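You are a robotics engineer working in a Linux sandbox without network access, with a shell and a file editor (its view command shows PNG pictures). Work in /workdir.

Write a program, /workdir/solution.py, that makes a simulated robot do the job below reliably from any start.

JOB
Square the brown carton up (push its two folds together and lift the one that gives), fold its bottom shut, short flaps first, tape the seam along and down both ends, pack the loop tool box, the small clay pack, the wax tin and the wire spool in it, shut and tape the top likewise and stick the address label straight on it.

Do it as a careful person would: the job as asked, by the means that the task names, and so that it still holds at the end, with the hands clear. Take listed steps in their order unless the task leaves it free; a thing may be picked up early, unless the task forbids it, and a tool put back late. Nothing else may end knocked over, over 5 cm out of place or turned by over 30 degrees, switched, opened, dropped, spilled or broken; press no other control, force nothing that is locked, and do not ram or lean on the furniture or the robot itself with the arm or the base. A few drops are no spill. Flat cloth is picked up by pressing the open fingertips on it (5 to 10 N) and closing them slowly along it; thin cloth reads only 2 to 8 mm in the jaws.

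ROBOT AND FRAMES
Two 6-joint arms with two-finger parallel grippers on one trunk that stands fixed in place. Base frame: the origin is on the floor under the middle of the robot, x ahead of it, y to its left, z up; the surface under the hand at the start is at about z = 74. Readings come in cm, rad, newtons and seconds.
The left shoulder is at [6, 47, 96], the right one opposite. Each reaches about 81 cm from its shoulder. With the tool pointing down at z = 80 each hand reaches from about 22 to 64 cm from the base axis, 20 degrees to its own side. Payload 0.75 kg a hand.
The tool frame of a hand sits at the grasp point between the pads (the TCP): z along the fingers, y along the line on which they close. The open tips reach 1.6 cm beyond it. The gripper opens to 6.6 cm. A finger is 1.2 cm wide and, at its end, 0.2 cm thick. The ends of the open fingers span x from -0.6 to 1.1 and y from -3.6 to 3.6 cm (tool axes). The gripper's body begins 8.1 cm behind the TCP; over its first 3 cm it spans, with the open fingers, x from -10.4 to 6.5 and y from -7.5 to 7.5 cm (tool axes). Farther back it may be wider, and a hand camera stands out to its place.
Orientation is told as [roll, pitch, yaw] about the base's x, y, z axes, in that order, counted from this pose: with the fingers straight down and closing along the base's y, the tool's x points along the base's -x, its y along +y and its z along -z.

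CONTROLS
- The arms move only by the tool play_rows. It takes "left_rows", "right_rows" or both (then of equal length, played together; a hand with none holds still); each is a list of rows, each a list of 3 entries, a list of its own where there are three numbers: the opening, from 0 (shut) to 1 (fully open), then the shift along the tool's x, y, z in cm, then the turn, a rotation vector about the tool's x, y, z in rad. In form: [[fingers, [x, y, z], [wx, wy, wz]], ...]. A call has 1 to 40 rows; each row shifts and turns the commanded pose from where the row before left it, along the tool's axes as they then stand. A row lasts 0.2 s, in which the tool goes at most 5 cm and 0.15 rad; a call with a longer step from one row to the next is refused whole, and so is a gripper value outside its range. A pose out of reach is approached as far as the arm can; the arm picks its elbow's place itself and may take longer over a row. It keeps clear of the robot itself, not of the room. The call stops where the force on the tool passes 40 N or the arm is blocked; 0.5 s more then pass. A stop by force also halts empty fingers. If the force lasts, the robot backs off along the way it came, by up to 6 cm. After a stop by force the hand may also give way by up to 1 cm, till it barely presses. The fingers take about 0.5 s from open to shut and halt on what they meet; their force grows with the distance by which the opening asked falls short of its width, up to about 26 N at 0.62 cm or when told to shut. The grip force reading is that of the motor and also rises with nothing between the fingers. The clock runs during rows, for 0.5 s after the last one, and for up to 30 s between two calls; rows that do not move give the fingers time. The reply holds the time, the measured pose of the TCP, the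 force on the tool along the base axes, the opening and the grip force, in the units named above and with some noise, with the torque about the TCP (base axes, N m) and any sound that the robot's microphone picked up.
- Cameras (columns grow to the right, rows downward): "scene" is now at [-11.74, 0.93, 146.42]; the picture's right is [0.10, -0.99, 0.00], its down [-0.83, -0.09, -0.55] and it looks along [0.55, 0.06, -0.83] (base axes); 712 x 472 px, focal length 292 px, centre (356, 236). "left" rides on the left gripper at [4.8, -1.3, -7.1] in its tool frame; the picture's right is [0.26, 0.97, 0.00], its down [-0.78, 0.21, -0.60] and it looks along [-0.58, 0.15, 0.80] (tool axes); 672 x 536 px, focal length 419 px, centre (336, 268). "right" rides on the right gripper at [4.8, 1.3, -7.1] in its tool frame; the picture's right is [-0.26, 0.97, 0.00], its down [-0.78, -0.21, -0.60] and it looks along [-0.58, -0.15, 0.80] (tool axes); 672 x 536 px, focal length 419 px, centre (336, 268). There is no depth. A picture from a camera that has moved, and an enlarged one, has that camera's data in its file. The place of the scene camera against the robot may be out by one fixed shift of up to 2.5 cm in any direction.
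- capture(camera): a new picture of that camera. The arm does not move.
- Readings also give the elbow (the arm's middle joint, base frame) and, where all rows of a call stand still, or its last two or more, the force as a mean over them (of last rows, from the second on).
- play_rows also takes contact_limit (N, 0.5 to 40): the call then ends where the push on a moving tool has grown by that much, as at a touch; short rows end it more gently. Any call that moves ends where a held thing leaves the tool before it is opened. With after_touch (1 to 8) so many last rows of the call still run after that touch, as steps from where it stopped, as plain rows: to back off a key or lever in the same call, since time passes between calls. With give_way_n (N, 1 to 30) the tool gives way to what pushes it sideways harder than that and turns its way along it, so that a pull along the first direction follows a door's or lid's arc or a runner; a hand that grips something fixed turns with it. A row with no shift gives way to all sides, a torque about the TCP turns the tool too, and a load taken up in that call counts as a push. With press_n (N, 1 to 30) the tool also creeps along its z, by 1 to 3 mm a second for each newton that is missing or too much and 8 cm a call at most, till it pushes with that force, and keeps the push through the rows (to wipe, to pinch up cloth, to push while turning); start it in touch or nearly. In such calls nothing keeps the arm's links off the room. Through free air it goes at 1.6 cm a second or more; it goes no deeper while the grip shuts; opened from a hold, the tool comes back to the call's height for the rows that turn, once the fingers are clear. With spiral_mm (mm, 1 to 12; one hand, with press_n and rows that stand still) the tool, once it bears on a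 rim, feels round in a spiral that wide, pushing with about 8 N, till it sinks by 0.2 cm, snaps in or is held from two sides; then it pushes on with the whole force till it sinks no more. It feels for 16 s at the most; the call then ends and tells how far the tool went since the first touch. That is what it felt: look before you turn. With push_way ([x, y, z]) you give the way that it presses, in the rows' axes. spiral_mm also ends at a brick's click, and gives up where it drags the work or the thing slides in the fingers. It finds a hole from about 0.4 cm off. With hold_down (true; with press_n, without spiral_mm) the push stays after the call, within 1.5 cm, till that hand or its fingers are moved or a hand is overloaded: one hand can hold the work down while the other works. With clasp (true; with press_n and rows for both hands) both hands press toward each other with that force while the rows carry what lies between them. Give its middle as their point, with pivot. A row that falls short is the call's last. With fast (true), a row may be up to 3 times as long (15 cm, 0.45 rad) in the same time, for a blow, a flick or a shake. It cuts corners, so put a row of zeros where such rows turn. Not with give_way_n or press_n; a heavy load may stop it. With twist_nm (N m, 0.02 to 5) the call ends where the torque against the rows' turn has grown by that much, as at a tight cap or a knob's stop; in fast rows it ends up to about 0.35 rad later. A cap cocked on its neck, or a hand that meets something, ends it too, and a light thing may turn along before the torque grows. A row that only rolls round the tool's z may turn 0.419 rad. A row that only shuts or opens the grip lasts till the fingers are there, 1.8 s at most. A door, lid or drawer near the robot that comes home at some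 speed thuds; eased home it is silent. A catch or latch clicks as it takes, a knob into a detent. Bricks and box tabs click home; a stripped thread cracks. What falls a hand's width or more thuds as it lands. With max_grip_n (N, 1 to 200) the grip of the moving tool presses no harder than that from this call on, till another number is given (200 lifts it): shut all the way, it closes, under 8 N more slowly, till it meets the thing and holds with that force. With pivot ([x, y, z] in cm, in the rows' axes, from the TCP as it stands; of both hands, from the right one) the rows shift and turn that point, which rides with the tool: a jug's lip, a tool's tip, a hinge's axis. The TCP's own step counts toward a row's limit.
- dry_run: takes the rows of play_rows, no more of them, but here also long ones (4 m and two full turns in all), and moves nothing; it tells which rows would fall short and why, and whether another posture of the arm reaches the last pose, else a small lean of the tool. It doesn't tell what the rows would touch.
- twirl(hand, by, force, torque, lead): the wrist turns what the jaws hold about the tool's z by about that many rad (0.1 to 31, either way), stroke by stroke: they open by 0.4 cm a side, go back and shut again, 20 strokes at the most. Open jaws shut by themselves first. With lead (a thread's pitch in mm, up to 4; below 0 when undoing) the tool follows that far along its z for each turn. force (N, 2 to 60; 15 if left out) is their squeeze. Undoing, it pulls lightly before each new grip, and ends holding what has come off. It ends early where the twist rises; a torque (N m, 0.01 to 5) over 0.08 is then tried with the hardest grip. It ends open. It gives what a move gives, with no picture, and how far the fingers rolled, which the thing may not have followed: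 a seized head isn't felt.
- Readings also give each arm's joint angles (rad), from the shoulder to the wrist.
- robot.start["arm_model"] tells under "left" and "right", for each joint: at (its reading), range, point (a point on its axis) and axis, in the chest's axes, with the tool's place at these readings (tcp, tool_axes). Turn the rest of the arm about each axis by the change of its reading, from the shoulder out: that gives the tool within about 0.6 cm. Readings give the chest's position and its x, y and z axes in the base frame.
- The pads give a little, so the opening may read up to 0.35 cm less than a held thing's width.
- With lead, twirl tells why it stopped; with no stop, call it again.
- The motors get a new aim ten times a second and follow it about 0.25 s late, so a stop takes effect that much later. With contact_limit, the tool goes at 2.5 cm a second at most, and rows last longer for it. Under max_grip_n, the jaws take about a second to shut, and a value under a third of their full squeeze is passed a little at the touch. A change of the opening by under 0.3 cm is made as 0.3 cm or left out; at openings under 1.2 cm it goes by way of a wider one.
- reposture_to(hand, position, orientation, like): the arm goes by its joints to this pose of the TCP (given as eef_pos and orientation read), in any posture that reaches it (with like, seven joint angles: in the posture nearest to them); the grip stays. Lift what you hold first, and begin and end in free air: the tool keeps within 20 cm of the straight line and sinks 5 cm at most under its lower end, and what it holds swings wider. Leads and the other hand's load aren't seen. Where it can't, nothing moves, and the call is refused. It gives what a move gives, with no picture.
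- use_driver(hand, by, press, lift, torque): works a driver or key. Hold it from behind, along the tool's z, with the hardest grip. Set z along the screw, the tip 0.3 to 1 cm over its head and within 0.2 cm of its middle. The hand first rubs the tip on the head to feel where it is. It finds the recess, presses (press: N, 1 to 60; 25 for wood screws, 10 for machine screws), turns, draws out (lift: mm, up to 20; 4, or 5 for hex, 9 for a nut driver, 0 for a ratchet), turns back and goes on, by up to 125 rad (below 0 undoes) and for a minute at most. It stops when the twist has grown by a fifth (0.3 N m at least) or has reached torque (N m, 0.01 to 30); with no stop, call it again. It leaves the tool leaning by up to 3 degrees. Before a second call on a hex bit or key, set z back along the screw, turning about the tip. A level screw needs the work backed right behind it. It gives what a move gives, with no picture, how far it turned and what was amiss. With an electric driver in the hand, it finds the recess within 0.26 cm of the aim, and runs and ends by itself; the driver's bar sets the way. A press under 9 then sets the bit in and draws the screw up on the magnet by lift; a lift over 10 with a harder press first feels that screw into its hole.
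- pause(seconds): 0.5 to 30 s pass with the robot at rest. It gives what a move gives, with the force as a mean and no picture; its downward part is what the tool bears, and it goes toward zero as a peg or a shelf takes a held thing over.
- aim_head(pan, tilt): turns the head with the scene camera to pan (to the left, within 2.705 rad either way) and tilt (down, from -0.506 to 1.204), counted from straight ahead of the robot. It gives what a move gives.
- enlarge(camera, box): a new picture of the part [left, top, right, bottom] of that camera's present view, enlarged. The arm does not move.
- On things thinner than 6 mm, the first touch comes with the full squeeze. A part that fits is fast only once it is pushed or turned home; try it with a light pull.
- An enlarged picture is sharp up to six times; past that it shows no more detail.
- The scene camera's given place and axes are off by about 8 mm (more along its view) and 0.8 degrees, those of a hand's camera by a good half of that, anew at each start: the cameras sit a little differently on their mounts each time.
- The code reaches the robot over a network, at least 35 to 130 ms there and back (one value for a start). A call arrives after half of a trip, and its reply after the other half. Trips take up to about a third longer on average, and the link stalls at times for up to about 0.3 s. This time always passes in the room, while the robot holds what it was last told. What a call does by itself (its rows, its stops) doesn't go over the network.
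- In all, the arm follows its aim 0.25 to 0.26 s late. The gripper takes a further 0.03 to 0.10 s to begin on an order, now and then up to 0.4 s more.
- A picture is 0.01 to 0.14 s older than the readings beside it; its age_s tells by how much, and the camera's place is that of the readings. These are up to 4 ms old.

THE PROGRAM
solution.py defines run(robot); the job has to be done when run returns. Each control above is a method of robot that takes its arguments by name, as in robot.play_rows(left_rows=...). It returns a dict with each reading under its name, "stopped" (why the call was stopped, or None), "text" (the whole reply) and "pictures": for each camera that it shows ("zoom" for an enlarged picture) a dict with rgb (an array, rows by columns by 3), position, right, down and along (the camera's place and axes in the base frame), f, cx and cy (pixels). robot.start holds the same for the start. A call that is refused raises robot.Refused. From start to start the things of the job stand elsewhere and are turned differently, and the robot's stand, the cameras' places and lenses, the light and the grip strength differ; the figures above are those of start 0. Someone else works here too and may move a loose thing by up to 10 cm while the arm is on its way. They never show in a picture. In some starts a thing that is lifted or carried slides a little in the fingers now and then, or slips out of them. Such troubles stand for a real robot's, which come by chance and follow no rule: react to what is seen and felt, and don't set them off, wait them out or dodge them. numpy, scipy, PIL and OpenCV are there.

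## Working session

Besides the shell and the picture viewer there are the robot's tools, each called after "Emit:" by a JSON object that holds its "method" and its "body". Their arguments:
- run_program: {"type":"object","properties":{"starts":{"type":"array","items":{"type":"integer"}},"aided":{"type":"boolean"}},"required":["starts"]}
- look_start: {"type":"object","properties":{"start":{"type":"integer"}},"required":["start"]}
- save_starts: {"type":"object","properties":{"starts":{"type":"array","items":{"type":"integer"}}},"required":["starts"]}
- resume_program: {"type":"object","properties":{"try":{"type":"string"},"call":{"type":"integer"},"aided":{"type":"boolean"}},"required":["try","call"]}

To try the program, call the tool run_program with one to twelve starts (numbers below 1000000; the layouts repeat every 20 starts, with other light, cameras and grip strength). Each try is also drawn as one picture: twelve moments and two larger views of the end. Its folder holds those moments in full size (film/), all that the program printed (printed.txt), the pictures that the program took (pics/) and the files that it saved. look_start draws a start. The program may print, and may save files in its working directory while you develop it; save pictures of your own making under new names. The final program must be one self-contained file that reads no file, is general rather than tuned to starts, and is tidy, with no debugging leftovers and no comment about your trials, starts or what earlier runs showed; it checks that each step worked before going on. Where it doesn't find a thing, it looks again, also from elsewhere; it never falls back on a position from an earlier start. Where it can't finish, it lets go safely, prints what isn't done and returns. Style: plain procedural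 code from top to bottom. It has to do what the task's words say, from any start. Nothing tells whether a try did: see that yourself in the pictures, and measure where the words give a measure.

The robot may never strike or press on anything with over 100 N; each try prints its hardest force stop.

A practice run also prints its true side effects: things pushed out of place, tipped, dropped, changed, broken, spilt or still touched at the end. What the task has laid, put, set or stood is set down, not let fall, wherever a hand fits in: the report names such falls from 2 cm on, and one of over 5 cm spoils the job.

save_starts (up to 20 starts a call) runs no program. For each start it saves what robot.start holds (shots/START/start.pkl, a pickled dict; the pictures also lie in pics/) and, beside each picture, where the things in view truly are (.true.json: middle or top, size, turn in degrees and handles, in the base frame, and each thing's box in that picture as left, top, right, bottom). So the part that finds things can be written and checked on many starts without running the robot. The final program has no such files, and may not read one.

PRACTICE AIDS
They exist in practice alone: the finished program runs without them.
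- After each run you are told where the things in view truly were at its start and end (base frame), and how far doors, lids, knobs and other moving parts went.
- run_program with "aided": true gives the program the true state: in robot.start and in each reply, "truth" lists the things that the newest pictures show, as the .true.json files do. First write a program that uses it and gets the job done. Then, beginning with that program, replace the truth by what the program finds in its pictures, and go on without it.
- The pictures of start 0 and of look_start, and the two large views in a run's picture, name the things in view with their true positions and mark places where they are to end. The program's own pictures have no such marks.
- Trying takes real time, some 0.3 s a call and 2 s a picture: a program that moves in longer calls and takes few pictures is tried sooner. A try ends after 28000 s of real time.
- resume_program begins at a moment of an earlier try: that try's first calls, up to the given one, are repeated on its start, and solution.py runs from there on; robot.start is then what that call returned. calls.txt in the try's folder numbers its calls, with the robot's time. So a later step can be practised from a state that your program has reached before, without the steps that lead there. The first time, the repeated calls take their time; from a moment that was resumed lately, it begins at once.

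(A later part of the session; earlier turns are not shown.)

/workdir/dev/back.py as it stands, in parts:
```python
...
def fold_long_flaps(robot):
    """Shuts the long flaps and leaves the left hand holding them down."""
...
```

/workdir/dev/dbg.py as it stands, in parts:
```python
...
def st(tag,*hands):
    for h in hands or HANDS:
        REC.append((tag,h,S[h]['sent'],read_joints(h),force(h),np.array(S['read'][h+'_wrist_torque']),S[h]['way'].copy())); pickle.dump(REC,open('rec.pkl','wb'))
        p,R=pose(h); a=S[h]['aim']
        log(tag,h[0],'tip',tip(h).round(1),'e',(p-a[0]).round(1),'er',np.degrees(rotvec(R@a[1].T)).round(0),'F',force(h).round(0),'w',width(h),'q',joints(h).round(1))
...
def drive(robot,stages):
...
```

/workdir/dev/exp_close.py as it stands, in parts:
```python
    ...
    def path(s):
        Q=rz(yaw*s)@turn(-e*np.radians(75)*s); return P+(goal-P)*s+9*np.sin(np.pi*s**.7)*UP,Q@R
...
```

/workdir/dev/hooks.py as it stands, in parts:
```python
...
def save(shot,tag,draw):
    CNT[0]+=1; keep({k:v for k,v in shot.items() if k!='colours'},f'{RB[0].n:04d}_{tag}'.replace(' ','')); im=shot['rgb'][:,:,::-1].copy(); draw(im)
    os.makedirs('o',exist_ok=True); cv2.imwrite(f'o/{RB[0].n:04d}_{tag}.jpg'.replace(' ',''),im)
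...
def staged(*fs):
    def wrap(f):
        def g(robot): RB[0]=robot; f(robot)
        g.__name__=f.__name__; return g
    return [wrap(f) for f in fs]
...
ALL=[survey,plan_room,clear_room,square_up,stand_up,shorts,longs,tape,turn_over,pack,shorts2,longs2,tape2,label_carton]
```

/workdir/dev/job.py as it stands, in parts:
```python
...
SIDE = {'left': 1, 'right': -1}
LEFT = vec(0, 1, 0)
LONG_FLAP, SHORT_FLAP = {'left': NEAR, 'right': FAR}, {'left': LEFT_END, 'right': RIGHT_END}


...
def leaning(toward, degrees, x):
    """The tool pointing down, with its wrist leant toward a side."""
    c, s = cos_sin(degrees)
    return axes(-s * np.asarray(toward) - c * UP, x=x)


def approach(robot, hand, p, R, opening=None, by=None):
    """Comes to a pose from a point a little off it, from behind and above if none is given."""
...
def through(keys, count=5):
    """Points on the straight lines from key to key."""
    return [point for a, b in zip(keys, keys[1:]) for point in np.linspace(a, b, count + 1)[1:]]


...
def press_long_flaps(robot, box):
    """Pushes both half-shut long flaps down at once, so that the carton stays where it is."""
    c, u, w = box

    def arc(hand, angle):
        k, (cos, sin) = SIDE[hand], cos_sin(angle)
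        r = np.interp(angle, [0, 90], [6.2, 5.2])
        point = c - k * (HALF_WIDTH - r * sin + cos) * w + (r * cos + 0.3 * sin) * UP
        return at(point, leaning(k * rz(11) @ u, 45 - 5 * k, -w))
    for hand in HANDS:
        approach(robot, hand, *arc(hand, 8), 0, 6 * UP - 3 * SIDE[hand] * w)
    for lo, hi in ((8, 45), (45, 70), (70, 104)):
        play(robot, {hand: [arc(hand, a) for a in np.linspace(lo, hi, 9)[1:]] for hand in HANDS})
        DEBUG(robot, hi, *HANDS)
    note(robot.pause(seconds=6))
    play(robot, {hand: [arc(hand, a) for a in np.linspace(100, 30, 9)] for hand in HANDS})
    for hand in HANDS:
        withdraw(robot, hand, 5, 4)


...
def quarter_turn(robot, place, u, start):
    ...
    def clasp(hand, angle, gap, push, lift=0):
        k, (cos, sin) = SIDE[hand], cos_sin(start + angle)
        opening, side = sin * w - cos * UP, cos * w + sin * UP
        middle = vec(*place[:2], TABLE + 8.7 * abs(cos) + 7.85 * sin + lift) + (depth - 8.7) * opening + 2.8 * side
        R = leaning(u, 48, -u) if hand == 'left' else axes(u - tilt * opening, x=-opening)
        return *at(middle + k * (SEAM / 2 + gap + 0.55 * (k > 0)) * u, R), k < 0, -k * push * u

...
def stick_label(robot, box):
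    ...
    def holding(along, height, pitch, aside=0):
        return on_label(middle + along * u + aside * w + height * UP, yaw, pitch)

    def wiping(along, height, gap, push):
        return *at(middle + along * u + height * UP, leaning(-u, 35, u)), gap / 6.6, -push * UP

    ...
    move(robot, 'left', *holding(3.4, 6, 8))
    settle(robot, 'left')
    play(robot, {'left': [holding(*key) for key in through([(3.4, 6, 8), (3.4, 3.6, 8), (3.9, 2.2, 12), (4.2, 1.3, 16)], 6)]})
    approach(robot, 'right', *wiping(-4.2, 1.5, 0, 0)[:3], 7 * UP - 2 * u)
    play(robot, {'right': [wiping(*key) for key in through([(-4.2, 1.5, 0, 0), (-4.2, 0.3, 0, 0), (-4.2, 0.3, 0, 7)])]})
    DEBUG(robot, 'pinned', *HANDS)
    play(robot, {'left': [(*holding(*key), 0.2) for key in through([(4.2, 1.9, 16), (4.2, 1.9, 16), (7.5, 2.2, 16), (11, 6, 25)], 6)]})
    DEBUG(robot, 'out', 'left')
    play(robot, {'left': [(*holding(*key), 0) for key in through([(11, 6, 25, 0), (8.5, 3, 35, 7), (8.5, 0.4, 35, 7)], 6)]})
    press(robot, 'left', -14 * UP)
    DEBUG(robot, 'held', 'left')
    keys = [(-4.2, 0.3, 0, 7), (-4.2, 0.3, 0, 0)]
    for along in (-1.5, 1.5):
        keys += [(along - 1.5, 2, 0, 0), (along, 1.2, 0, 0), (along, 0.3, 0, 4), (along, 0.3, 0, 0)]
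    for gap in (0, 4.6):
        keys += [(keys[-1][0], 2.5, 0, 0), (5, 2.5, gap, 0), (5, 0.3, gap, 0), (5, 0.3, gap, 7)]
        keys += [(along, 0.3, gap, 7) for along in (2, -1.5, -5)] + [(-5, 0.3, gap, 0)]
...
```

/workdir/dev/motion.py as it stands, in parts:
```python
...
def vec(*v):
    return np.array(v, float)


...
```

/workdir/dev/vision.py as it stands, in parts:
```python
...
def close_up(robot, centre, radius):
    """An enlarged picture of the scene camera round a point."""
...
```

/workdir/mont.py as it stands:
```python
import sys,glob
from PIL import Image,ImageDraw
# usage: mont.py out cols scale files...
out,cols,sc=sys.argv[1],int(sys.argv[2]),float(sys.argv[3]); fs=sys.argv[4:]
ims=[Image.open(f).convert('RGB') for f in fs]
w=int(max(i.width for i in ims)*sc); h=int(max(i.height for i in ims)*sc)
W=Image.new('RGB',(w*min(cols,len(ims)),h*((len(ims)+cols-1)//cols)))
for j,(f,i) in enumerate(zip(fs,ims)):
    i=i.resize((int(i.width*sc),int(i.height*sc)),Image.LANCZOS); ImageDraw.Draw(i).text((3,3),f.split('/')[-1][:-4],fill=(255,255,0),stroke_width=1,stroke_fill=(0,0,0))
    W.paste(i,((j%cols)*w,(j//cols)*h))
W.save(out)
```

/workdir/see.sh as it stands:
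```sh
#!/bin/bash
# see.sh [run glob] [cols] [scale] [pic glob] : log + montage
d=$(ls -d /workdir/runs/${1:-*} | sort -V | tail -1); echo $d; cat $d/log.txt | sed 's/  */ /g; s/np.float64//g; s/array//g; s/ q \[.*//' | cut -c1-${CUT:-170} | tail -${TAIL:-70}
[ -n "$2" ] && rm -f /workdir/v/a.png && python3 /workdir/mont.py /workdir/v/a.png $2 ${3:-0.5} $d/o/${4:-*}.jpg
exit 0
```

Emit:
{"method": "run_program", "body": {"starts": [6,10,3], "aided": true}}

```text
start 6: the program ran to its end; ended at 528 s after 237 calls; force stops 0; side effects: kit carton is still touched; picture: runs/097_start6/film.png
truly, at the start (base frame, cm): brown carton middle [43.0, -10.7, 74.2], turned -80.0 degrees; loop tool box middle [42.2, 18.3, 75.2], turned 100.0 degrees; brown carton inside top [38.9, -11.4, 81.8], turned -80.0 degrees; small clay pack middle [31.9, 14.1, 75.6], turned -54.0 degrees; wax tin middle [39.5, 36.2, 75.3], turned -137.0 degrees; wire spool middle [30.4, 30.6, 75.7], turned 36.0 degrees; address label middle [55.0, 20.1, 81.5], turned -83.0 degrees; brown carton left bottom flap middle [34.3, -8.7, 74.8], turned to 0.0 degrees (shut 90.0, open 0.0); lid middle [41.0, 47.5, 84.6], turned -90.0 degrees; brown carton front bottom flap middle [34.5, -12.2, 74.2], turned to 0.0 degrees (shut 90.0, open 0.0); brown carton left wall middle [42.4, -7.2, 74.8], turned to 2.0 degrees (shut 90.0, open 0.0); brown carton left top flap middle [50.5, -5.8, 74.8], turned to 0.0 degrees (shut 90.0, open 0.0); brown carton front top flap middle [51.5, -9.2, 74.2], turned to 0.0 degrees (shut 90.0, open 0.0); shellac tub middle [41.0, 47.5, 79.4], turned -90.0 degrees; brown carton back bottom flap middle [37.1, -27.0, 75.1], turned to 0.0 degrees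 (shut 90.0, open 0.0); brown carton back wall middle [45.6, -25.5, 75.1], turned to 178.0 degrees (shut 90.0, open 0.0)
truly, at the end (base frame, cm): brown carton middle [18.7, -64.0, 83.5], turned -122.0 degrees; loop tool box middle [42.2, 18.3, 75.2], turned 100.0 degrees; brown carton inside top [20.3, -60.4, 91.4], turned -122.0 degrees; small clay pack middle [51.9, 32.7, 75.6], turned -1.0 degrees; wax tin middle [39.5, 36.2, 75.3], turned -137.0 degrees; wire spool middle [30.4, 30.6, 75.7], turned 36.0 degrees; address label middle [55.0, 20.1, 81.5], turned -83.0 degrees; brown carton back bottom flap middle [21.3, -57.2, 96.3], turned to 45.8 degrees (shut 90.0, open 0.0); brown carton back wall middle [27.9, -61.7, 95.6], turned to 87.6 degrees (shut 90.0, open 0.0); brown carton right bottom flap middle [17.1, -66.0, 94.3], turned to 97.6 degrees (shut 90.0, open 0.0); brown carton left bottom flap middle [24.1, -54.6, 88.0], turned to 95.5 degrees (shut 90.0, open 0.0); brown carton front bottom flap middle [15.6, -59.1, 88.7], turned to 51.5 degrees (shut 90.0, open 0.0); brown carton back top flap middle [33.6, -67.2, 92.3], turned to 0.3 degrees (shut 90.0, open 0.0); brown carton left wall middle [28.5, -54.3, 84.6], turned to 92.4 degrees (shut 90.0, open 0.0); brown carton right top flap middle [23.5, -76.6, 91.4], turned to 0.2 degrees (shut 90.0, open 0.0); lid middle [41.0, 47.5, 84.6], turned -90.0 degrees
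truly, parts that move: brown carton left bottom flap turns from 90 (shut) to 0 (open) degrees: 0 at the start, 0 to 172 on the way, 95.5 at the end; brown carton front bottom flap turns from 90 (shut) to 0 (open) degrees: 0 at the start, -25.7 to 90.7 on the way, 51.5 at the end; brown carton left wall turns from 90 (shut) to 0 (open) degrees: 2 at the start, 2 to 135 on the way, 92.4 at the end; brown carton left top flap turns from 90 (shut) to 0 (open) degrees: 0 at the start, 0 to 1.2 on the way, 1.2 at the end; brown carton front top flap turns from 90 (shut) to 0 (open) degrees: 0 at the start, -0.8 to 1.8 on the way, 1.5 at the end; brown carton back bottom flap turns from 90 (shut) to 0 (open) degrees: 0 at the start, -26.8 to 90.8 on the way, 45.8 at the end; brown carton back wall turns from 90 (shut) to 0 (open) degrees: 178 at the start, 45 to 178 on the way, 87.6 at the end; brown carton back top flap turns from 90 (shut) to 0 (open) degrees: 0 at the start, -8.5 to 8.2 on the way, 0.3 at the end
EXC               ~~~~~~~~~~~~~~~^^^
  File "/workdir/dev/back.py", line 59, in fold_long_flaps
    box = look_at_carton(robot, NEAR, FAR)
  File "/workdir/dev/front.py", line 303, in look_at_carton
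    raise Failure('the carton is not as it should be')
motion.Failure: the carton is not as it should be

start 10: the program ran to its end; ended at 609 s after 271 calls; force stops 0; side effects: kit carton back bottom is still touched; kit carton front bottom is still touched; kit gun is still touched; picture: runs/097_start10/film.png
truly, at the start (base frame, cm): loop tool box middle [42.5, 21.7, 75.2], turned -135.0 degrees; brown carton inside top [43.7, -3.4, 81.8], turned -142.0 degrees; small clay pack middle [34.4, 9.8, 75.6], turned -152.0 degrees; wax tin middle [29.3, 34.7, 75.3], turned 20.0 degrees; wire spool middle [39.2, 32.2, 75.7], turned -14.0 degrees; address label middle [56.8, 20.9, 81.5], turned -91.0 degrees; lid middle [41.0, 47.5, 84.6], turned -90.0 degrees; shellac tub middle [41.0, 47.5, 79.4], turned -90.0 degrees; brown carton back bottom flap middle [29.2, -9.2, 75.1], turned to 0.0 degrees (shut 90.0, open 0.0); brown carton front bottom flap middle [41.0, 0.0, 74.2], turned to 0.0 degrees (shut 90.0, open 0.0); brown carton back wall middle [34.5, -16.0, 75.1], turned to 178.0 degrees (shut 90.0, open 0.0); brown carton left bottom flap middle [44.0, 1.9, 74.8], turned to 0.0 degrees (shut 90.0, open 0.0); label feeder middle [59.4, 20.9, 77.7], turned -91.0 degrees; brown carton left wall middle [49.1, -4.6, 74.8], turned to 2.0 degrees (shut 90.0, open 0.0); brown carton back top flap middle [39.8, -22.8, 75.1], turned to 0.0 degrees (shut 90.0, open 0.0); brown carton front top flap middle [51.7, -13.6, 74.2], turned to 0.0 degrees (shut 90.0, open 0.0)
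truly, at the end (base frame, cm): brown carton middle [26.2, -11.2, 86.4], turned -81.0 degrees; loop tool box middle [42.5, 21.7, 75.2], turned -135.0 degrees; brown carton inside top [33.8, -10.0, 90.6], turned -81.0 degrees; small clay pack middle [48.9, 35.5, 75.6], turned -60.0 degrees; wax tin middle [29.3, 34.7, 75.3], turned 20.0 degrees; wire spool middle [39.2, 32.2, 75.7], turned -14.0 degrees; address label middle [56.8, 20.9, 81.5], turned -91.0 degrees; brown carton left bottom flap middle [32.5, -3.0, 90.2], turned to 99.4 degrees (shut 90.0, open 0.0); red tape gun middle [37.8, -35.3, 96.0], turned 103.0 degrees; brown carton left wall middle [32.0, 0.7, 86.4], turned to 87.4 degrees (shut 90.0, open 0.0); brown carton front bottom flap middle [30.0, -10.6, 91.2], turned to 90.5 degrees (shut 90.0, open 0.0); brown carton back bottom flap middle [37.7, -10.0, 91.2], turned to 90.4 degrees (shut 90.0, open 0.0); brown carton back wall middle [41.4, -9.4, 86.4], turned to 92.6 degrees (shut 90.0, open 0.0); brown carton right bottom flap middle [35.1, -17.6, 90.6], turned to 92.6 degrees (shut 90.0, open 0.0); brown carton left top flap middle [32.0, 0.7, 78.2], turned to -0.0 degrees (shut 90.0, open 0.0); brown carton front top flap middle [26.2, -11.2, 77.8], turned to 0.7 degrees (shut 90.0, open 0.0)
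truly, parts that move: brown carton back bottom flap turns from 90 (shut) to 0 (open) degrees: 0 at the start, -24.4 to 90.4 on the way, 90.4 at the end; brown carton front bottom flap turns from 90 (shut) to 0 (open) degrees: 0 at the start, -23.9 to 90.5 on the way, 90.5 at the end; brown carton back wall turns from 90 (shut) to 0 (open) degrees: 178 at the start, 45 to 178 on the way, 92.6 at the end; brown carton left bottom flap turns from 90 (shut) to 0 (open) degrees: 0 at the start, 0 to 164.1 on the way, 99.4 at the end; brown carton left wall turns from 90 (shut) to 0 (open) degrees: 2 at the start, 2 to 135 on the way, 87.4 at the end; brown carton back top flap turns from 90 (shut) to 0 (open) degrees: 0 at the start, -2.5 to 8.9 on the way, 0.6 at the end; brown carton front top flap turns from 90 (shut) to 0 (open) degrees: 0 at the start, -1 to 1.3 on the way, 0.7 at the end; brown carton left top flap turns from 90 (shut) to 0 (open) degrees: 0 at the start, 0 to 0 on the way, -0 at the end
EXC UG(robot, part[-1].round(1), 'right', quiet=True)
    ~~~~~^^^^^^^^^^^^^^^^^^^^^^^^^^^^^^^^^^^^^^^^^^^^^^^
  File "/workdir/dev/hooks.py", line 10, in DEBUG
    if tag=='item':
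       ^^^^^^^^^^^
ValueError: The truth value of an array with more than one element is ambiguous. Use a.any() or a.all()

start 3: the program ran to its end; ended at 591 s after 262 calls; force stops 0; side effects: kit carton back bottom is still touched; kit carton front bottom is still touched; kit gun is still touched; picture: runs/097_start3/film.png
truly, at the start (base frame, cm): brown carton middle [45.1, -12.6, 74.2], turned -91.0 degrees; loop tool box middle [35.9, 27.6, 75.2], turned 18.0 degrees; brown carton inside top [40.9, -12.6, 81.8], turned -91.0 degrees; small clay pack middle [49.7, 19.0, 75.6], turned 4.0 degrees; wax tin middle [47.7, 9.2, 75.3], turned 6.0 degrees; wire spool middle [40.6, 11.6, 75.7], turned -81.0 degrees; address label middle [62.2, 14.0, 81.5], turned -90.0 degrees; brown carton front bottom flap middle [36.5, -12.5, 74.2], turned to 0.0 degrees (shut 90.0, open 0.0); brown carton left bottom flap middle [36.9, -9.0, 74.8], turned to 0.0 degrees (shut 90.0, open 0.0); brown carton back bottom flap middle [36.3, -27.5, 75.1], turned to 0.0 degrees (shut 90.0, open 0.0); brown carton left wall middle [45.2, -9.1, 74.8], turned to 2.0 degrees (shut 90.0, open 0.0); brown carton back wall middle [45.0, -27.6, 75.1], turned to 178.0 degrees (shut 90.0, open 0.0); brown carton front top flap middle [53.8, -12.7, 74.2], turned to 0.0 degrees (shut 90.0, open 0.0); brown carton left top flap middle [53.4, -9.2, 74.8], turned to 0.0 degrees (shut 90.0, open 0.0); brown carton back top flap middle [53.6, -27.7, 75.1], turned to 0.0 degrees (shut 90.0, open 0.0); lid middle [46.0, 42.5, 84.6], turned -90.0 degrees
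truly, at the end (base frame, cm): brown carton middle [26.7, -11.9, 86.4], turned -78.0 degrees; loop tool box middle [35.9, 27.6, 75.2], turned 18.0 degrees; brown carton inside top [34.2, -10.3, 90.7], turned -78.0 degrees; small clay pack middle [49.7, 19.0, 75.6], turned 4.0 degrees; wax tin middle [48.4, 10.1, 75.3], turned 5.0 degrees; wire spool middle [49.2, 28.8, 75.7], turned -21.0 degrees; address label middle [62.2, 14.0, 81.5], turned -90.0 degrees; brown carton left bottom flap middle [32.6, -3.3, 90.6], turned to 92.9 degrees (shut 90.0, open 0.0); red tape gun middle [39.0, -34.9, 96.3], turned 107.0 degrees; brown carton left wall middle [32.0, 0.5, 86.4], turned to 88.5 degrees (shut 90.0, open 0.0); brown carton front bottom flap middle [30.4, -11.1, 91.2], turned to 90.5 degrees (shut 90.0, open 0.0); brown carton back bottom flap middle [38.0, -9.8, 91.3], turned to 90.5 degrees (shut 90.0, open 0.0); brown carton back wall middle [41.8, -9.1, 86.5], turned to 91.5 degrees (shut 90.0, open 0.0); brown carton right bottom flap middle [35.8, -17.7, 90.6], turned to 95.3 degrees (shut 90.0, open 0.0); brown carton left top flap middle [32.0, 0.3, 78.1], turned to 0.7 degrees (shut 90.0, open 0.0); brown carton front top flap middle [26.7, -12.0, 77.8], turned to -0.1 degrees (shut 90.0, open 0.0)
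truly, parts that move: brown carton front bottom flap turns from 90 (shut) to 0 (open) degrees: 0 at the start, -26.7 to 90.5 on the way, 90.5 at the end; brown carton left bottom flap turns from 90 (shut) to 0 (open) degrees: 0 at the start, 0 to 159.6 on the way, 92.9 at the end; brown carton back bottom flap turns from 90 (shut) to 0 (open) degrees: 0 at the start, -25 to 90.6 on the way, 90.5 at the end; brown carton left wall turns from 90 (shut) to 0 (open) degrees: 2 at the start, 2 to 135 on the way, 88.5 at the end; brown carton back wall turns from 90 (shut) to 0 (open) degrees: 178 at the start, 45 to 178 on the way, 91.5 at the end; brown carton front top flap turns from 90 (shut) to 0 (open) degrees: 0 at the start, -1.1 to 1.4 on the way, -0.1 at the end; brown carton left top flap turns from 90 (shut) to 0 (open) degrees: 0 at the start, 0 to 0.7 on the way, 0.7 at the end; brown carton back top flap turns from 90 (shut) to 0 (open) degrees: 0 at the start, 0 to 2.9 on the way, 1.6 at the end
EXC UG(robot, part[-1].round(1), 'right', quiet=True)
    ~~~~~^^^^^^^^^^^^^^^^^^^^^^^^^^^^^^^^^^^^^^^^^^^^^^^
  File "/workdir/dev/hooks.py", line 10, in DEBUG
    if tag=='item':
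       ^^^^^^^^^^^
ValueError: The truth value of an array with more than one element is ambiguous. Use a.any() or a.all()
```

```bash
cd /workdir && TAIL=52 ./see.sh '097_start6' 5 0.42 '*carton' ; TAIL=42 ./see.sh 097_start10 | grep -v "^ *File\|~~~"
```

```text
/workdir/runs/097_start6
[145] carton [ 36.6 -12.6 15.9 -0.9 -2.5 2. 0. 0. ] 0.57 0.98 rb0 fb0
== done stand_up call 145 t 318.6
[148] carton [ 36.6 -12.6 15.9 -1.1 -2.5 2. -2.5 1. ] 0.59 0.98 rb0 fb0
width 0.31
width 0.37
[162] bent l tip [23.3 -7.5 95.1] e [ 0.2 0.3 -0.1] er [-0. 0. 1.] F [-0. 1. 4.] w 0.27
[162] bent r tip [ 44.6 -13.4 95.9] e [ 0.6 -0.5 0.7] er [ 2. -2. 0.] F [-6. -7. 21.] w 0.24
[172] 2 r tip [ 30.8 -22.2 94.1] e [ 0.1 -0.4 -0.3] er [-1. -0. -0.] F [-2. -9. -0.] w 6.48
[173] 4 r tip [ 30.3 -20. 89.1] e [ 0. -0. -0.] er [ 0. -0. -0.] F [ 2. -0. 7.] w 6.56
[174] 6 r tip [ 30.5 -19.9 88.8] e [-0. 1.2 1.3] er [ 2. -1. -1.] F [ 1. 9. 33.] w 4.25
 [175] STOP stopped in row 5 (right hand): the held thing left the tool; the commanded pose is now the measured one
[176] 7 r tip [ 30.3 -21.5 87.9] e [-0.3 0.2 0.1] er [ 0. -0. 0.] F [ 1. 1. -1.] w 1.28
[179] carton [ 32.9 -10. 14.2 -2.2 -11.2 -11.2 -2.5 140. ] 0.37 0.52 rb162 rt0 fb-12 lb0 ft1 bb-12 bt1
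[180] carton [ 32.9 -10. 14.9 -2.4 -11.2 -11.2 -2.5 140. ] 0.40 0.52 rb162 rt0 fb-12 lb0 ft1 bb-12 bt1 lw87
[184] 2 l tip [27.3 -0.4 94.6] e [0.2 0.1 0.2] er [-0. -0. -0.] F [-3. 10. -0.] w 6.54
[185] 4 l tip [27.8 -2.7 90. ] e [ 0.2 -0.4 0.8] er [-1. -1. -0.] F [-3. 6. 2.] w 6.6
[186] 6 l tip [27.4 -1.7 88. ] e [ 0.1 -0.5 0.5] er [-1. -1. -1.] F [ 4. -10. 2.] w 4.18
 [187] STOP stopped in row 5 (left hand): the held thing left the tool; the commanded pose is now the measured one
 [188] STOP stopped in row 1 (right hand): the held thing left the tool; the commanded pose is now the measured one
[189] 7 l tip [27.3 -0.6 87.7] e [ 0.1 0.1 -0.2] er [ 0. -1. -1.] F [ 0. -0. -0.] w 1.45
[194] carton [ 33.4 -9.8 14.4 -2.4 -11. -12.5 97. 100.5] 0.64 0.97 rb99
== done shorts call 194 t 427.3
[197] carton [ 33.4 -9.9 14.8 -2.6 -11. -13. 97.5 100.5] 0.64 0.97 rb99
width 0.24
width 0.24
[207] bent l tip [27.8 -5.2 94.5] e [-0.4 -0.4 0.4] er [-1. -1. -1.] F [-10. 8. 3.] w 0.29
[207] bent r tip [ 39. -16. 94.2] e [ 0.1 -0. 0. ] er [ 0. 1. -1.] F [7. 1. 3.] w 0.26
[216] carton [ 33.2 -10.5 10.6 -1.1 24. 22.5 97.5 100.5] 0.64 0.98 rb99
[227] 45 l tip [ 28.2 -11.6 96. ] e [-0.7 -0.2 0.5] er [-1. 0. -1.] F [-4. 1. 4.] w 0.0
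[227] 45 r tip [37.9 -9.8 95.5] e [ 0.5 -0.1 0.1] er [ 0. -0. -1.] F [10. 4. 1.] w 0.0
[228] 70 l tip [ 29.6 -11.6 94.4] e [-0.7 -0.5 1. ] er [-1. -0. -1.] F [-4. -0. 6.] w 0.0
[228] 70 r tip [ 36.5 -10. 94. ] e [ 0.5 -0.1 0.6] er [ 1. -0. -1.] F [8. 3. 4.] w 0.0
[229] 104 l tip [ 30.7 -11.3 91.5] e [-0.2 -0.3 1.2] er [-2. -0. 0.] F [-1. -1. 7.] w 0.0
[229] 104 r tip [35.9 -9.8 91.5] e [0.4 0.2 1.3] er [ 1. -1. -0.] F [ 2. -3. 13.] w 0.0
[236] carton [ 77.7 38.4 8.6 0.4 32. 66. 97.5 100.5] 0.05 0.14 bb45 fb52 lb96 lw87 bt0 lt0 ft0
[237] carton [ 72.4 38.1 21.3 1.9 62. 81. 97.5 100.5] 0.13 -0.32 bb46 lb96 fb52 bt0 lw92 lt1 ft2
Traceback (most recent call last):
 File "/workdir/dev/dbg.py", line 53, in drive
 s(robot)
 ~^^^^^^^
 File "/workdir/dev/hooks.py", line 26, in g
 def g(robot): RB[0]=robot; f(robot)
 ~^^^^^^^
 File "/workdir/dev/hooks.py", line 30, in longs
 def longs(r): fold_long_flaps(r)
 ~~~~~~~~~~~~~~~^^^
 File "/workdir/dev/back.py", line 59, in fold_long_flaps
 box = look_at_carton(robot, NEAR, FAR)
 File "/workdir/dev/front.py", line 303, in look_at_carton
 raise Failure('the carton is not as it should be')
motion.Failure: the carton is not as it should be

/workdir/runs/097_start10
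[211] carton [ 33.4 -10.5 16.6 -2.2 -8.5 -12.5 104. 98.5] 0.65 0.97 rb105
width 0.26
width 0.26
[221] bent l tip [27.7 -5.1 94.5] e [-0.4 -0.2 0.3] er [-1. -1. -1.] F [-8. 6. 2.] w 0.31
[221] bent r tip [ 39. -16.1 94.1] e [ 0.1 -0.2 -0. ] er [ 0. 1. -1.] F [4. 2. 3.] w 0.29
[230] carton [ 33.5 -10.4 10.2 -1.5 24.5 21. 104. 98.5] 0.63 0.99 rb93
[239] 45 l tip [ 28.6 -11.5 95.8] e [-0.7 -0.3 0.3] er [-1. -0. -1.] F [-5. 2. 4.] w 0.0
[239] 45 r tip [38.2 -9.7 95.9] e [ 0.4 -0.1 0.4] er [ 0. -1. -1.] F [8. 2. 2.] w 0.0
[240] 70 l tip [ 30. -11.5 94.5] e [-0.7 -0.5 1.1] er [-2. -0. -1.] F [-2. -3. 6.] w 0.0
[240] 70 r tip [36.7 -9.9 94.2] e [ 0.3 -0. 0.8] er [ 1. -1. -1.] F [8. 2. 6.] w 0.0
[241] 104 l tip [ 31.2 -11.3 91.8] e [-0. -0.4 1.5] er [-2. -1. -0.] F [ 0. -3. 8.] w 0.0
[241] 104 r tip [36. -9.9 91.3] e [0.1 0.1 1. ] er [ 1. -1. -0.] F [ 2. -4. 10.] w 0.0
[248] carton [ 33.6 -10.2 9.9 -1.7 50. 49. 104. 98.5] 0.67 0.96 rb93
[255] held l tip [32.2 -4.5 91.7] e [-0.3 -0.2 -0.1] er [ 0. -0. -1.] F [ 0. -3. 17.] w 4.32
[256] carton [ 33.5 -10.2 9.9 -1.7 90. 90. 90. 90. ] 0.55 0.91 lb99 lw87 fb90 bb90 rb93 lt0 ft0 bt1
== done longs call 256 t 584.5
[259] gun 0.65 [ 34.6 -45.7 5.2] None
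width 2.18
Traceback (most recent call last):
ValueError: The truth value of an  with more than one element is ambiguous. Use a.any() or a.all()
```

View /workdir/v/a.png

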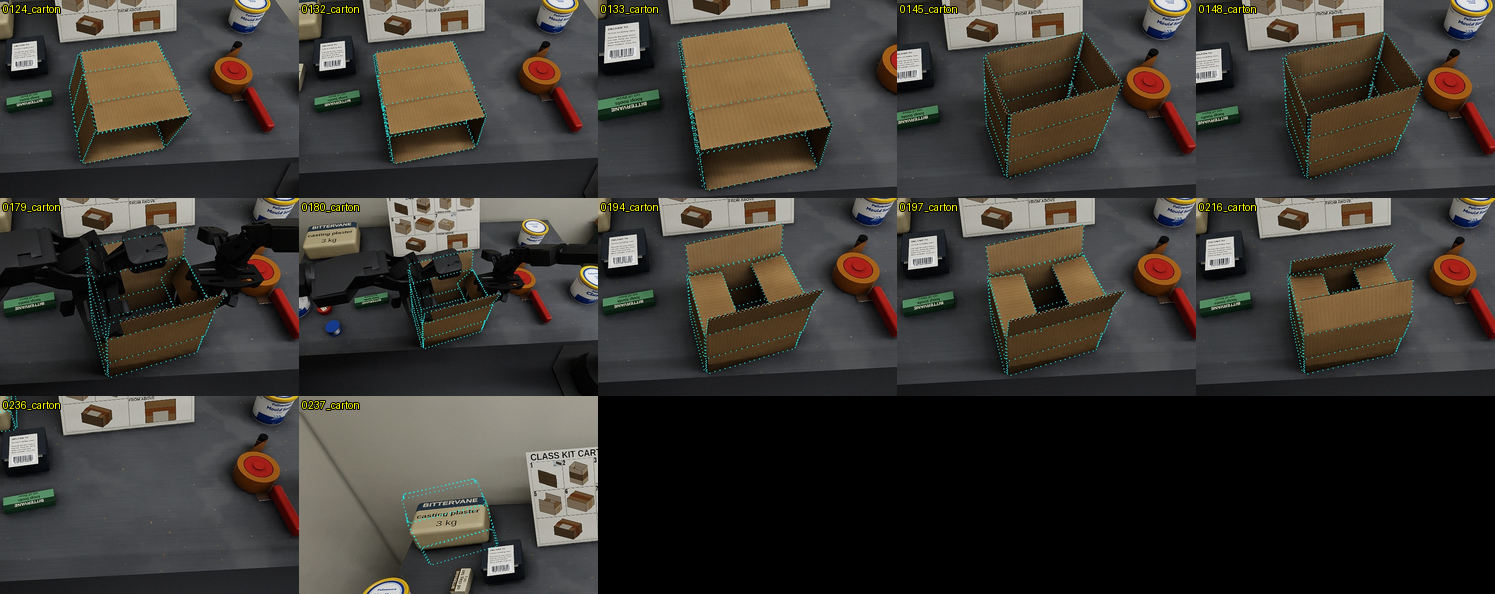

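```bash
cd /workdir && sed -i "s/^    if tag=='item':/    if not isinstance(tag,str): tag=str(np.round(tag,1))\n    if tag=='item':/" dev/hooks.py && sed -n 226,237p runs/097_start6/calls.txt; grep -h "^== done" runs/097_start*/log.txt | tr '\n' ';'; cat > solution.py <<'E'
import sys; sys.path.insert(0,'/workdir/dev')
from hooks import *
import motion
def longs(robot):
    p0=motion.play
    def play(robot,paths,**o):
        r=p0(robot,paths,**o)
        if robot.n>228:
            n=robot.n; st(f'[{n}]'); save(close_up(robot,vec(34,-12,90),22),'x',lambda im:0); robot.n=n
        return r
    motion.play=job.play=play
    fold_long_flaps(robot)
def run(robot): drive(robot,staged(shorts,longs))
E
echo "097_start6 shorts" > resume.txt
```

```text
226 498.9 s play_rows
227 501.2 s play_rows
228 503.4 s play_rows
229 505.6 s play_rows
230 512.2 s pause
231 514.7 s play_rows
232 516.3 s play_rows
233 518.0 s play_rows
234 524.1 s play_rows
235 527.5 s play_rows
236 527.6 s enlarge
237 528.3 s enlarge
== done survey call 73 t 146.0;== done plan_room call 73 t 146.0;== done clear_room call 92 t 182.5;== done square_up call 148 t 340.4;== done stand_up call 161 t 370.9;== done shorts call 208 t 474.6;== done longs call 256 t 584.5;== done survey call 73 t 144.9;== done plan_room call 73 t 144.9;== done clear_room call 97 t 186.1;== done square_up call 142 t 316.2;== done stand_up call 155 t 347.4;== done shorts call 197 t 448.7;== done longs call 246 t 563.8;== done survey call 71 t 140.8;== done plan_room call 71 t 140.8;== done clear_room call 92 t 179.6;== done square_up call 132 t 287.9;== done stand_up call 145 t 318.6;== done shorts call 194 t 427.3;
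```

Emit:
{"method": "resume_program", "body": {"try": "097_start6", "call": 194, "aided": true}}

```text
start 6: the program ran to its end; ended at 529 s after 49 calls; force stops 0; side effects: kit carton is still touched; picture: runs/098_start6/film.png
truly, at the start (base frame, cm): brown carton middle [43.0, -10.7, 74.2], turned -80.0 degrees; loop tool box middle [42.2, 18.3, 75.2], turned 100.0 degrees; brown carton inside top [38.9, -11.4, 81.8], turned -80.0 degrees; small clay pack middle [31.9, 14.1, 75.6], turned -54.0 degrees; wax tin middle [39.5, 36.2, 75.3], turned -137.0 degrees; wire spool middle [30.4, 30.6, 75.7], turned 36.0 degrees; address label middle [55.0, 20.1, 81.5], turned -83.0 degrees; brown carton left bottom flap middle [34.3, -8.7, 74.8], turned to 0.0 degrees (shut 90.0, open 0.0); lid middle [41.0, 47.5, 84.6], turned -90.0 degrees; brown carton front bottom flap middle [34.5, -12.2, 74.2], turned to 0.0 degrees (shut 90.0, open 0.0); brown carton left wall middle [42.4, -7.2, 74.8], turned to 2.0 degrees (shut 90.0, open 0.0); brown carton left top flap middle [50.5, -5.8, 74.8], turned to 0.0 degrees (shut 90.0, open 0.0); brown carton front top flap middle [51.5, -9.2, 74.2], turned to 0.0 degrees (shut 90.0, open 0.0); shellac tub middle [41.0, 47.5, 79.4], turned -90.0 degrees; brown carton back bottom flap middle [37.1, -27.0, 75.1], turned to 0.0 degrees (shut 90.0, open 0.0); brown carton back wall middle [45.6, -25.5, 75.1], turned to 178.0 degrees (shut 90.0, open 0.0)
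truly, at the end (base frame, cm): brown carton middle [17.5, -64.4, 82.0], turned -112.0 degrees; loop tool box middle [42.2, 18.3, 75.2], turned 100.0 degrees; brown carton inside top [19.2, -65.1, 90.5], turned -112.0 degrees; small clay pack middle [51.9, 32.7, 75.6], turned -1.0 degrees; wax tin middle [39.5, 36.2, 75.3], turned -137.0 degrees; wire spool middle [30.4, 30.6, 75.7], turned 36.0 degrees; address label middle [55.0, 20.1, 81.5], turned -83.0 degrees; brown carton back bottom flap middle [19.9, -65.6, 96.4], turned to 45.8 degrees (shut 90.0, open 0.0); brown carton left bottom flap middle [22.0, -58.4, 90.4], turned to 95.3 degrees (shut 90.0, open 0.0); brown carton back wall middle [26.8, -68.4, 93.6], turned to 90.9 degrees (shut 90.0, open 0.0); brown carton left wall middle [26.4, -56.1, 87.8], turned to 89.1 degrees (shut 90.0, open 0.0); brown carton front bottom flap middle [14.2, -63.1, 88.9], turned to 49.8 degrees (shut 90.0, open 0.0); brown carton right bottom flap middle [16.7, -72.2, 90.4], turned to 97.6 degrees (shut 90.0, open 0.0); brown carton back top flap middle [32.8, -70.8, 87.9], turned to 1.2 degrees (shut 90.0, open 0.0); brown carton left top flap middle [32.1, -58.4, 82.4], turned to -0.3 degrees (shut 90.0, open 0.0); lid middle [41.0, 47.5, 84.6], turned -90.0 degrees
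truly, parts that move: brown carton left bottom flap turns from 90 (shut) to 0 (open) degrees: 0 at the start, 0 to 172 on the way, 95.3 at the end; brown carton front bottom flap turns from 90 (shut) to 0 (open) degrees: 0 at the start, -25.7 to 88 on the way, 49.8 at the end; brown carton left wall turns from 90 (shut) to 0 (open) degrees: 2 at the start, 2 to 135 on the way, 89.1 at the end; brown carton left top flap turns from 90 (shut) to 0 (open) degrees: 0 at the start, -0.3 to 0 on the way, -0.3 at the end; brown carton front top flap turns from 90 (shut) to 0 (open) degrees: 0 at the start, -0.8 to 3.9 on the way, 3.9 at the end; brown carton back bottom flap turns from 90 (shut) to 0 (open) degrees: 0 at the start, -26.8 to 90.7 on the way, 45.8 at the end; brown carton back wall turns from 90 (shut) to 0 (open) degrees: 178 at the start, 45 to 178 on the way, 90.9 at the end; brown carton back top flap turns from 90 (shut) to 0 (open) degrees: 0 at the start, -8.5 to 8.2 on the way, 1.2 at the end
EXC obot)
    ~~~~~~~~~~~~~~~^^^^^^^
  File "/workdir/dev/back.py", line 59, in fold_long_flaps
    box = look_at_carton(robot, NEAR, FAR)
  File "/workdir/dev/front.py", line 303, in look_at_carton
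    raise Failure('the carton is not as it should be')
motion.Failure: the carton is not as it should be
```

```bash
cd /workdir && TAIL=34 ./see.sh '*' 4 0.5 '*_x' | grep -v "^ *File\|~~~"
```

```text
/workdir/runs/098_start6
[228] 70 l tip [ 30. -11.4 94.6] e [-0.7 -0.4 1.2] er [-1. -0. -1.] F [-4. 3. 5.] w 0.0
[228] 70 r tip [ 36.8 -10.1 94.3] e [ 0.4 -0.3 0.9] er [ 1. -1. -1.] F [8. 3. 5.] w 0.0
[229] l tip [ 31.1 -11.4 91.8] e [-0.2 -0.4 1.5] er [-2. -0. -0.] F [-1. -0. 8.] w 0.0
[229] r tip [ 36.1 -10. 91.5] e [ 0.2 -0. 1.3] er [ 1. -1. -0.] F [ 1. -3. 12.] w 0.0
[229] 104 l tip [ 31.1 -11.4 91.8] e [-0.2 -0.4 1.5] er [-2. -0. -0.] F [-1. -0. 8.] w 0.0
[229] 104 r tip [ 36.1 -10. 91.5] e [ 0.2 -0. 1.3] er [ 1. -1. -0.] F [ 1. -3. 12.] w 0.0
[231] l tip [ 28. -11.8 96.8] e [-0.1 -0.3 0.4] er [ 0. -0. -0.] F [-0. -1. -4.] w 0.0
[231] r tip [39. -9.6 96.6] e [-0. -0.2 0.2] er [-0. -0. -0.] F [-6. -4. -1.] w 0.0
[232] l tip [ 26.7 -8.5 104.5] e [-0.2 0. 0.2] er [ 0. -0. -0.] F [ 1. 1. -2.] w 0.0
[232] r tip [39.1 -9.6 96.6] e [ 0. -0.2 0.2] er [-0. -0. -0.] F [-6. -3. -1.] w 0.0
[233] l tip [ 26.7 -8.5 104.7] e [-0.2 0. 0.4] er [-0. -0. -0.] F [ 0. -1. -3.] w 0.0
[233] r tip [ 40.6 -13.2 103.1] e [ 0.2 -0.3 -0.6] er [-0. 0. -0.] F [ 1. 2. -4.] w 0.0
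[234] l tip [ 24.5 55.1 108.1] e [-0.2 0.2 -0.4] er [-2. -1. 0.] F [4. 1. 2.] w 0.0
[234] r tip [ 40.8 -13.3 103.5] e [ 0.3 -0.3 -0.2] er [-0. -0. -0.] F [ 3. 2. -2.] w 0.0
[235] l tip [ 24.4 55.1 107.9] e [-0.4 0.1 -0.5] er [-2. -0. 0.] F [3. 1. 1.] w 0.0
[235] r tip [ 24.4 -54.9 108.1] e [-0.4 0.1 -0.3] er [ 1. -0. 0.] F [ 4. -1. 2.] w 0.0
[236] carton [ 96.6 -16.5 -7. -2.2 38. 62. 97.5 100.5] 0.00 0.00 bb45 fb50 lb96 lw87 bt1 lt0 ft0
[237] carton [ 95.2 -0.5 14. -9.2 52. 65. 97.5 100.5] 0.11 -0.61 bb46 lb95 lw92 fb50 bt1 lt0 ft4
Traceback (most recent call last):
motion.Failure: the carton is not as it should be
```

View /workdir/v/a.png

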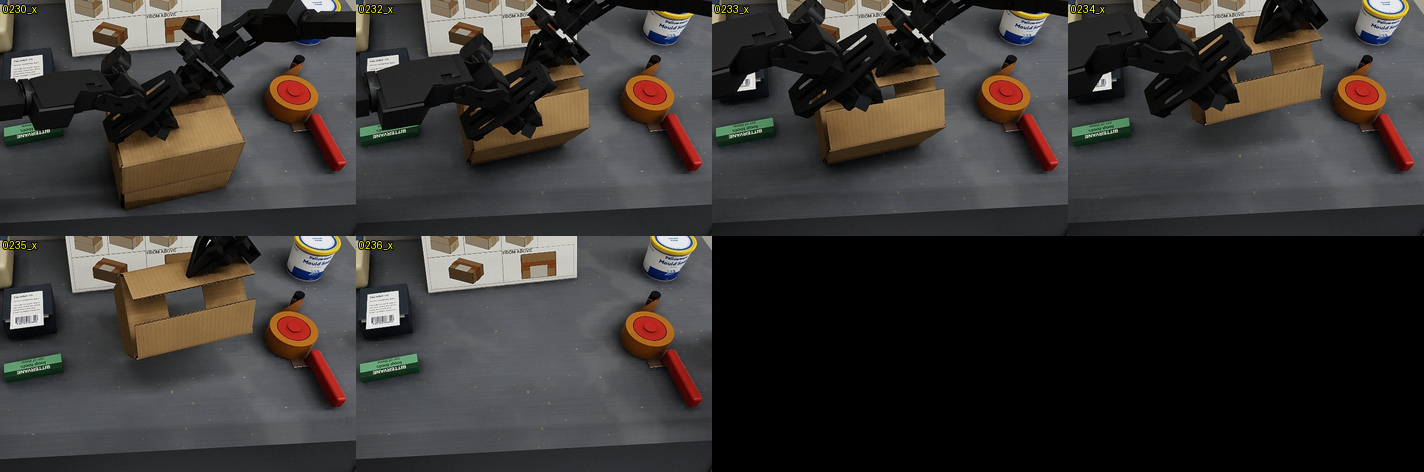

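```bash
cd /workdir && cat > ed.py <<'E'
def sub(f,a,b,n=1):
    f='/workdir/dev/'+f+'.py'; s=open(f).read(); assert s.count(a)==n,(f,a,s.count(a)); open(f,'w').write(s.replace(a,b))
def redef(f,name,text):
    import re
    f='/workdir/dev/'+f+'.py'; s=open(f).read(); a=s.index('\ndef '+name+'(')+1
    m=re.compile(r'\n\n\n(?=\S)').search(s,a); b=m.start()+1 if m else len(s)
    t=text.strip('\n')
    open(f,'w').write(s[:a]+t+'\n'+s[b:] if t else s[:a]+s[b+2:])
E
python3 - <<'E'
from ed import *
sub('job',"LEFT = vec(0, 1, 0)\n","LEFT = vec(0, 1, 0)\nAJAR = 0.12\n")
sub('job',"approach(robot, hand, *arc(hand, 8), 0, 6 * UP","approach(robot, hand, *arc(hand, 8), AJAR, 6 * UP")
sub('job',"((8, 45), (45, 70), (70, 104))","((8, 45), (45, 70), (70, 102))")
sub('job',"R), k < 0, -k * push * u","R), 1 if k < 0 else AJAR, -k * push * u")
sub('job',"leaning(-u, 35, u)), gap / 6.6, -push * UP","leaning(-u, 35, u)), max(AJAR, gap / 6.6), -push * UP")
sub('job',"[(*holding(*key), 0) for key in through([(11, 6, 25, 0)","[(*holding(*key), AJAR) for key in through([(11, 6, 25, 0)")
E
cat > solution.py <<'E'
import sys; sys.path.insert(0,'/workdir/dev')
from hooks import *
def run(robot): drive(robot,staged(*ALL))
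E
echo "097_start6 shorts" > resume.txt
```

```text
(no output)
```

Emit:
{"method": "resume_program", "body": {"try": "097_start6", "call": 194, "aided": true}}

```text
start 6: the program ran to its end; ended at 634 s after 88 calls; force stops 0; side effects: none; picture: runs/099_start6/film.png
truly, at the start (base frame, cm): brown carton middle [43.0, -10.7, 74.2], turned -80.0 degrees; loop tool box middle [42.2, 18.3, 75.2], turned 100.0 degrees; brown carton inside top [38.9, -11.4, 81.8], turned -80.0 degrees; small clay pack middle [31.9, 14.1, 75.6], turned -54.0 degrees; wax tin middle [39.5, 36.2, 75.3], turned -137.0 degrees; wire spool middle [30.4, 30.6, 75.7], turned 36.0 degrees; address label middle [55.0, 20.1, 81.5], turned -83.0 degrees; brown carton left bottom flap middle [34.3, -8.7, 74.8], turned to 0.0 degrees (shut 90.0, open 0.0); lid middle [41.0, 47.5, 84.6], turned -90.0 degrees; brown carton front bottom flap middle [34.5, -12.2, 74.2], turned to 0.0 degrees (shut 90.0, open 0.0); brown carton left wall middle [42.4, -7.2, 74.8], turned to 2.0 degrees (shut 90.0, open 0.0); brown carton left top flap middle [50.5, -5.8, 74.8], turned to 0.0 degrees (shut 90.0, open 0.0); brown carton front top flap middle [51.5, -9.2, 74.2], turned to 0.0 degrees (shut 90.0, open 0.0); shellac tub middle [41.0, 47.5, 79.4], turned -90.0 degrees; brown carton back bottom flap middle [37.1, -27.0, 75.1], turned to 0.0 degrees (shut 90.0, open 0.0); brown carton back wall middle [45.6, -25.5, 75.1], turned to 178.0 degrees (shut 90.0, open 0.0)
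truly, at the end (base frame, cm): brown carton middle [44.5, -8.5, 74.2], turned -78.0 degrees; loop tool box middle [42.2, 18.3, 75.2], turned 100.0 degrees; small clay pack middle [51.9, 32.7, 75.6], turned -1.0 degrees; wax tin middle [39.5, 36.2, 75.3], turned -137.0 degrees; wire spool middle [30.4, 30.6, 75.7], turned 36.0 degrees; address label middle [55.0, 20.1, 81.5], turned -83.0 degrees; lid middle [41.0, 47.5, 84.6], turned -90.0 degrees; lid middle [41.0, -67.0, 84.6], turned -90.0 degrees; shellac tub middle [41.0, 47.5, 79.4], turned -90.0 degrees; clay slip tub middle [41.0, -67.0, 79.4], turned -90.0 degrees; red tape gun middle [43.5, -43.6, 76.9], turned 4.0 degrees
truly, parts that move: brown carton left bottom flap turns from 90 (shut) to 0 (open) degrees: 0 at the start, 0 to 96 on the way, 93.3 at the end; brown carton front bottom flap turns from 90 (shut) to 0 (open) degrees: 0 at the start, -10.9 to 90.5 on the way, 50.9 at the end; brown carton left wall turns from 90 (shut) to 0 (open) degrees: 2 at the start, 2 to 89.3 on the way, 88.3 at the end; brown carton left top flap turns from 90 (shut) to 0 (open) degrees: 0 at the start, 0 to 0 on the way, 0 at the end; brown carton front top flap turns from 90 (shut) to 0 (open) degrees: 0 at the start, 0 to 1.5 on the way, 0.9 at the end; brown carton back bottom flap turns from 90 (shut) to 0 (open) degrees: 0 at the start, -12.7 to 90.7 on the way, 48.5 at the end; brown carton back wall turns from 90 (shut) to 0 (open) degrees: 178 at the start, 90.7 to 178 on the way, 91.7 at the end; brown carton right wall turns from 90 (shut) to 0 (open) degrees: 87.8 at the start, 87.4 to 89.3 on the way, 88.3 at the end
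EXC            ~^^^^^^^
  File "/workdir/dev/hooks.py", line 31, in longs
    def longs(r): fold_long_flaps(r)
                  ~~~~~~~~~~~~~~~^^^
  File "/workdir/dev/back.py", line 66, in fold_long_flaps
    raise Failure('the long flaps would not shut')
motion.Failure: the long flaps would not shut
```

```bash
cd /workdir && TAIL=54 ./see.sh '*' 4 0.5 '*carton' | grep -v "^ *File\|~~~\|  45 \| 70 "
```

```text
/workdir/runs/099_start6
[197] carton [ 33.4 -9.9 14.8 -2.4 -11. -13. 97.5 100.5] 0.63 0.97 rb99
width 0.24
width 0.26
[209] bent l tip [28.1 -5. 94.5] e [-0.1 -0.2 0.4] er [-1. -1. -0.] F [-7. 7. 2.] w 0.27
[209] bent r tip [ 39.1 -15.9 94.7] e [0.2 0.1 0.6] er [ 1. 1. -1.] F [ 3. -2. 4.] w 0.31
[218] carton [ 33.8 -10.3 11. -2.2 23.5 21. 97.5 100.5] 0.64 0.98 rb99
[229] 45 l tip [ 28.7 -11.4 96.2] e [-0.8 -0.3 0.7] er [-1. 0. -1.] F [-5. 5. 3.] w 0.83
[229] 45 r tip [38.4 -9.4 95.8] e [0.4 0. 0.3] er [ 1. -0. -1.] F [10. 4. 1.] w 0.85
[231] 102 l tip [ 30.9 -11.2 91.9] e [-0.5 -0.4 1.4] er [-1. -0. -0.] F [-2. -1. 8.] w 0.83
[231] 102 r tip [36.6 -9.7 91.8] e [0.5 0.1 1.4] er [ 1. -1. -1.] F [ 4. -5. 15.] w 0.78
[238] carton [ 46.9 -7.6 13.8 -1.5 86. 41.5 97.5 100.5] 0.42 0.96 
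[239] carton [ 46.9 -7.6 13.8 -1.5 86. 25. 97.5 100.5] 0.43 0.89 
[240] carton [ 46.9 -7.6 14.2 -1.5 86. 24.5 97.5 100.5] 0.38 0.89 
[241] carton [ 46.9 -7.6 13.1 -1.3 86.5 24. 97.5 100.5] 0.44 0.88 
 [248] TEXT ['right hand out of reach, approached as far as the arm can: row 5 (row 5: the arm is stretched; short by 0.7 cm and 0.0 rad)']
[250] 45 l tip [42.7 -8.9 95.8] e [ 0.1 -0.3 0.4] er [-0. -0. -0.] F [-5. 6. -0.] w 0.88
[250] 45 r tip [51. -6.9 95.8] e [-0.1 -0.2 0.3] er [-0. -1. 1.] F [10. 4. 1.] w 0.88
[252] 102 l tip [44.6 -8.3 90.7] e [ 0. -0.1 0.2] er [-0. 0. 0.] F [ 1. -2. 1.] w 0.88
[252] 102 r tip [49. -7. 90.3] e [-0.1 0.2 -0.1] er [ 1. 0. -0.] F [6. 3. 6.] w 0.83
[259] carton [ 46.9 -7.6 14. -1.5 86. 24.5 97.5 100.5] 0.38 0.88 
[260] carton [ 46.9 -7.6 13.6 -1.7 85. 25. 97.5 100.5] 0.44 0.88 
[261] carton [ 46.8 -7.6 13.8 -1.3 86.5 24. 97.5 100.5] 0.37 0.88 
[262] carton [ 46.8 -7.6 13.2 -1.3 86.5 24. 97.5 100.5] 0.43 0.88 
[272] 45 l tip [42.6 -8.5 95.8] e [0. 0.2 0.3] er [-1. 0. 0.] F [-5. 7. -1.] w 0.88
[272] 45 r tip [52.1 -5.9 96. ] e [1. 0.7 0.6] er [ 1. -0. -1.] F [ 9. 2. -0.] w 0.88
[274] 102 l tip [44.4 -8. 90.6] e [-0.1 0.2 0.2] er [-0. -0. 0.] F [ 1. -2. 2.] w 0.88
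[274] 102 r tip [51.5 -5.2 91.5] e [2.3 1.8 1. ] er [ 2. 1. -1.] F [-1. -2. 1.] w 0.88
[281] carton [ 46.9 -7.6 13.8 -1.5 86. 24.5 97.5 100.5] 0.37 0.88 
[282] carton [ 46.9 -7.6 13.8 -1.5 86. 26. 97.5 100.5] 0.43 0.89 
Traceback (most recent call last):
motion.Failure: the long flaps would not shut
```

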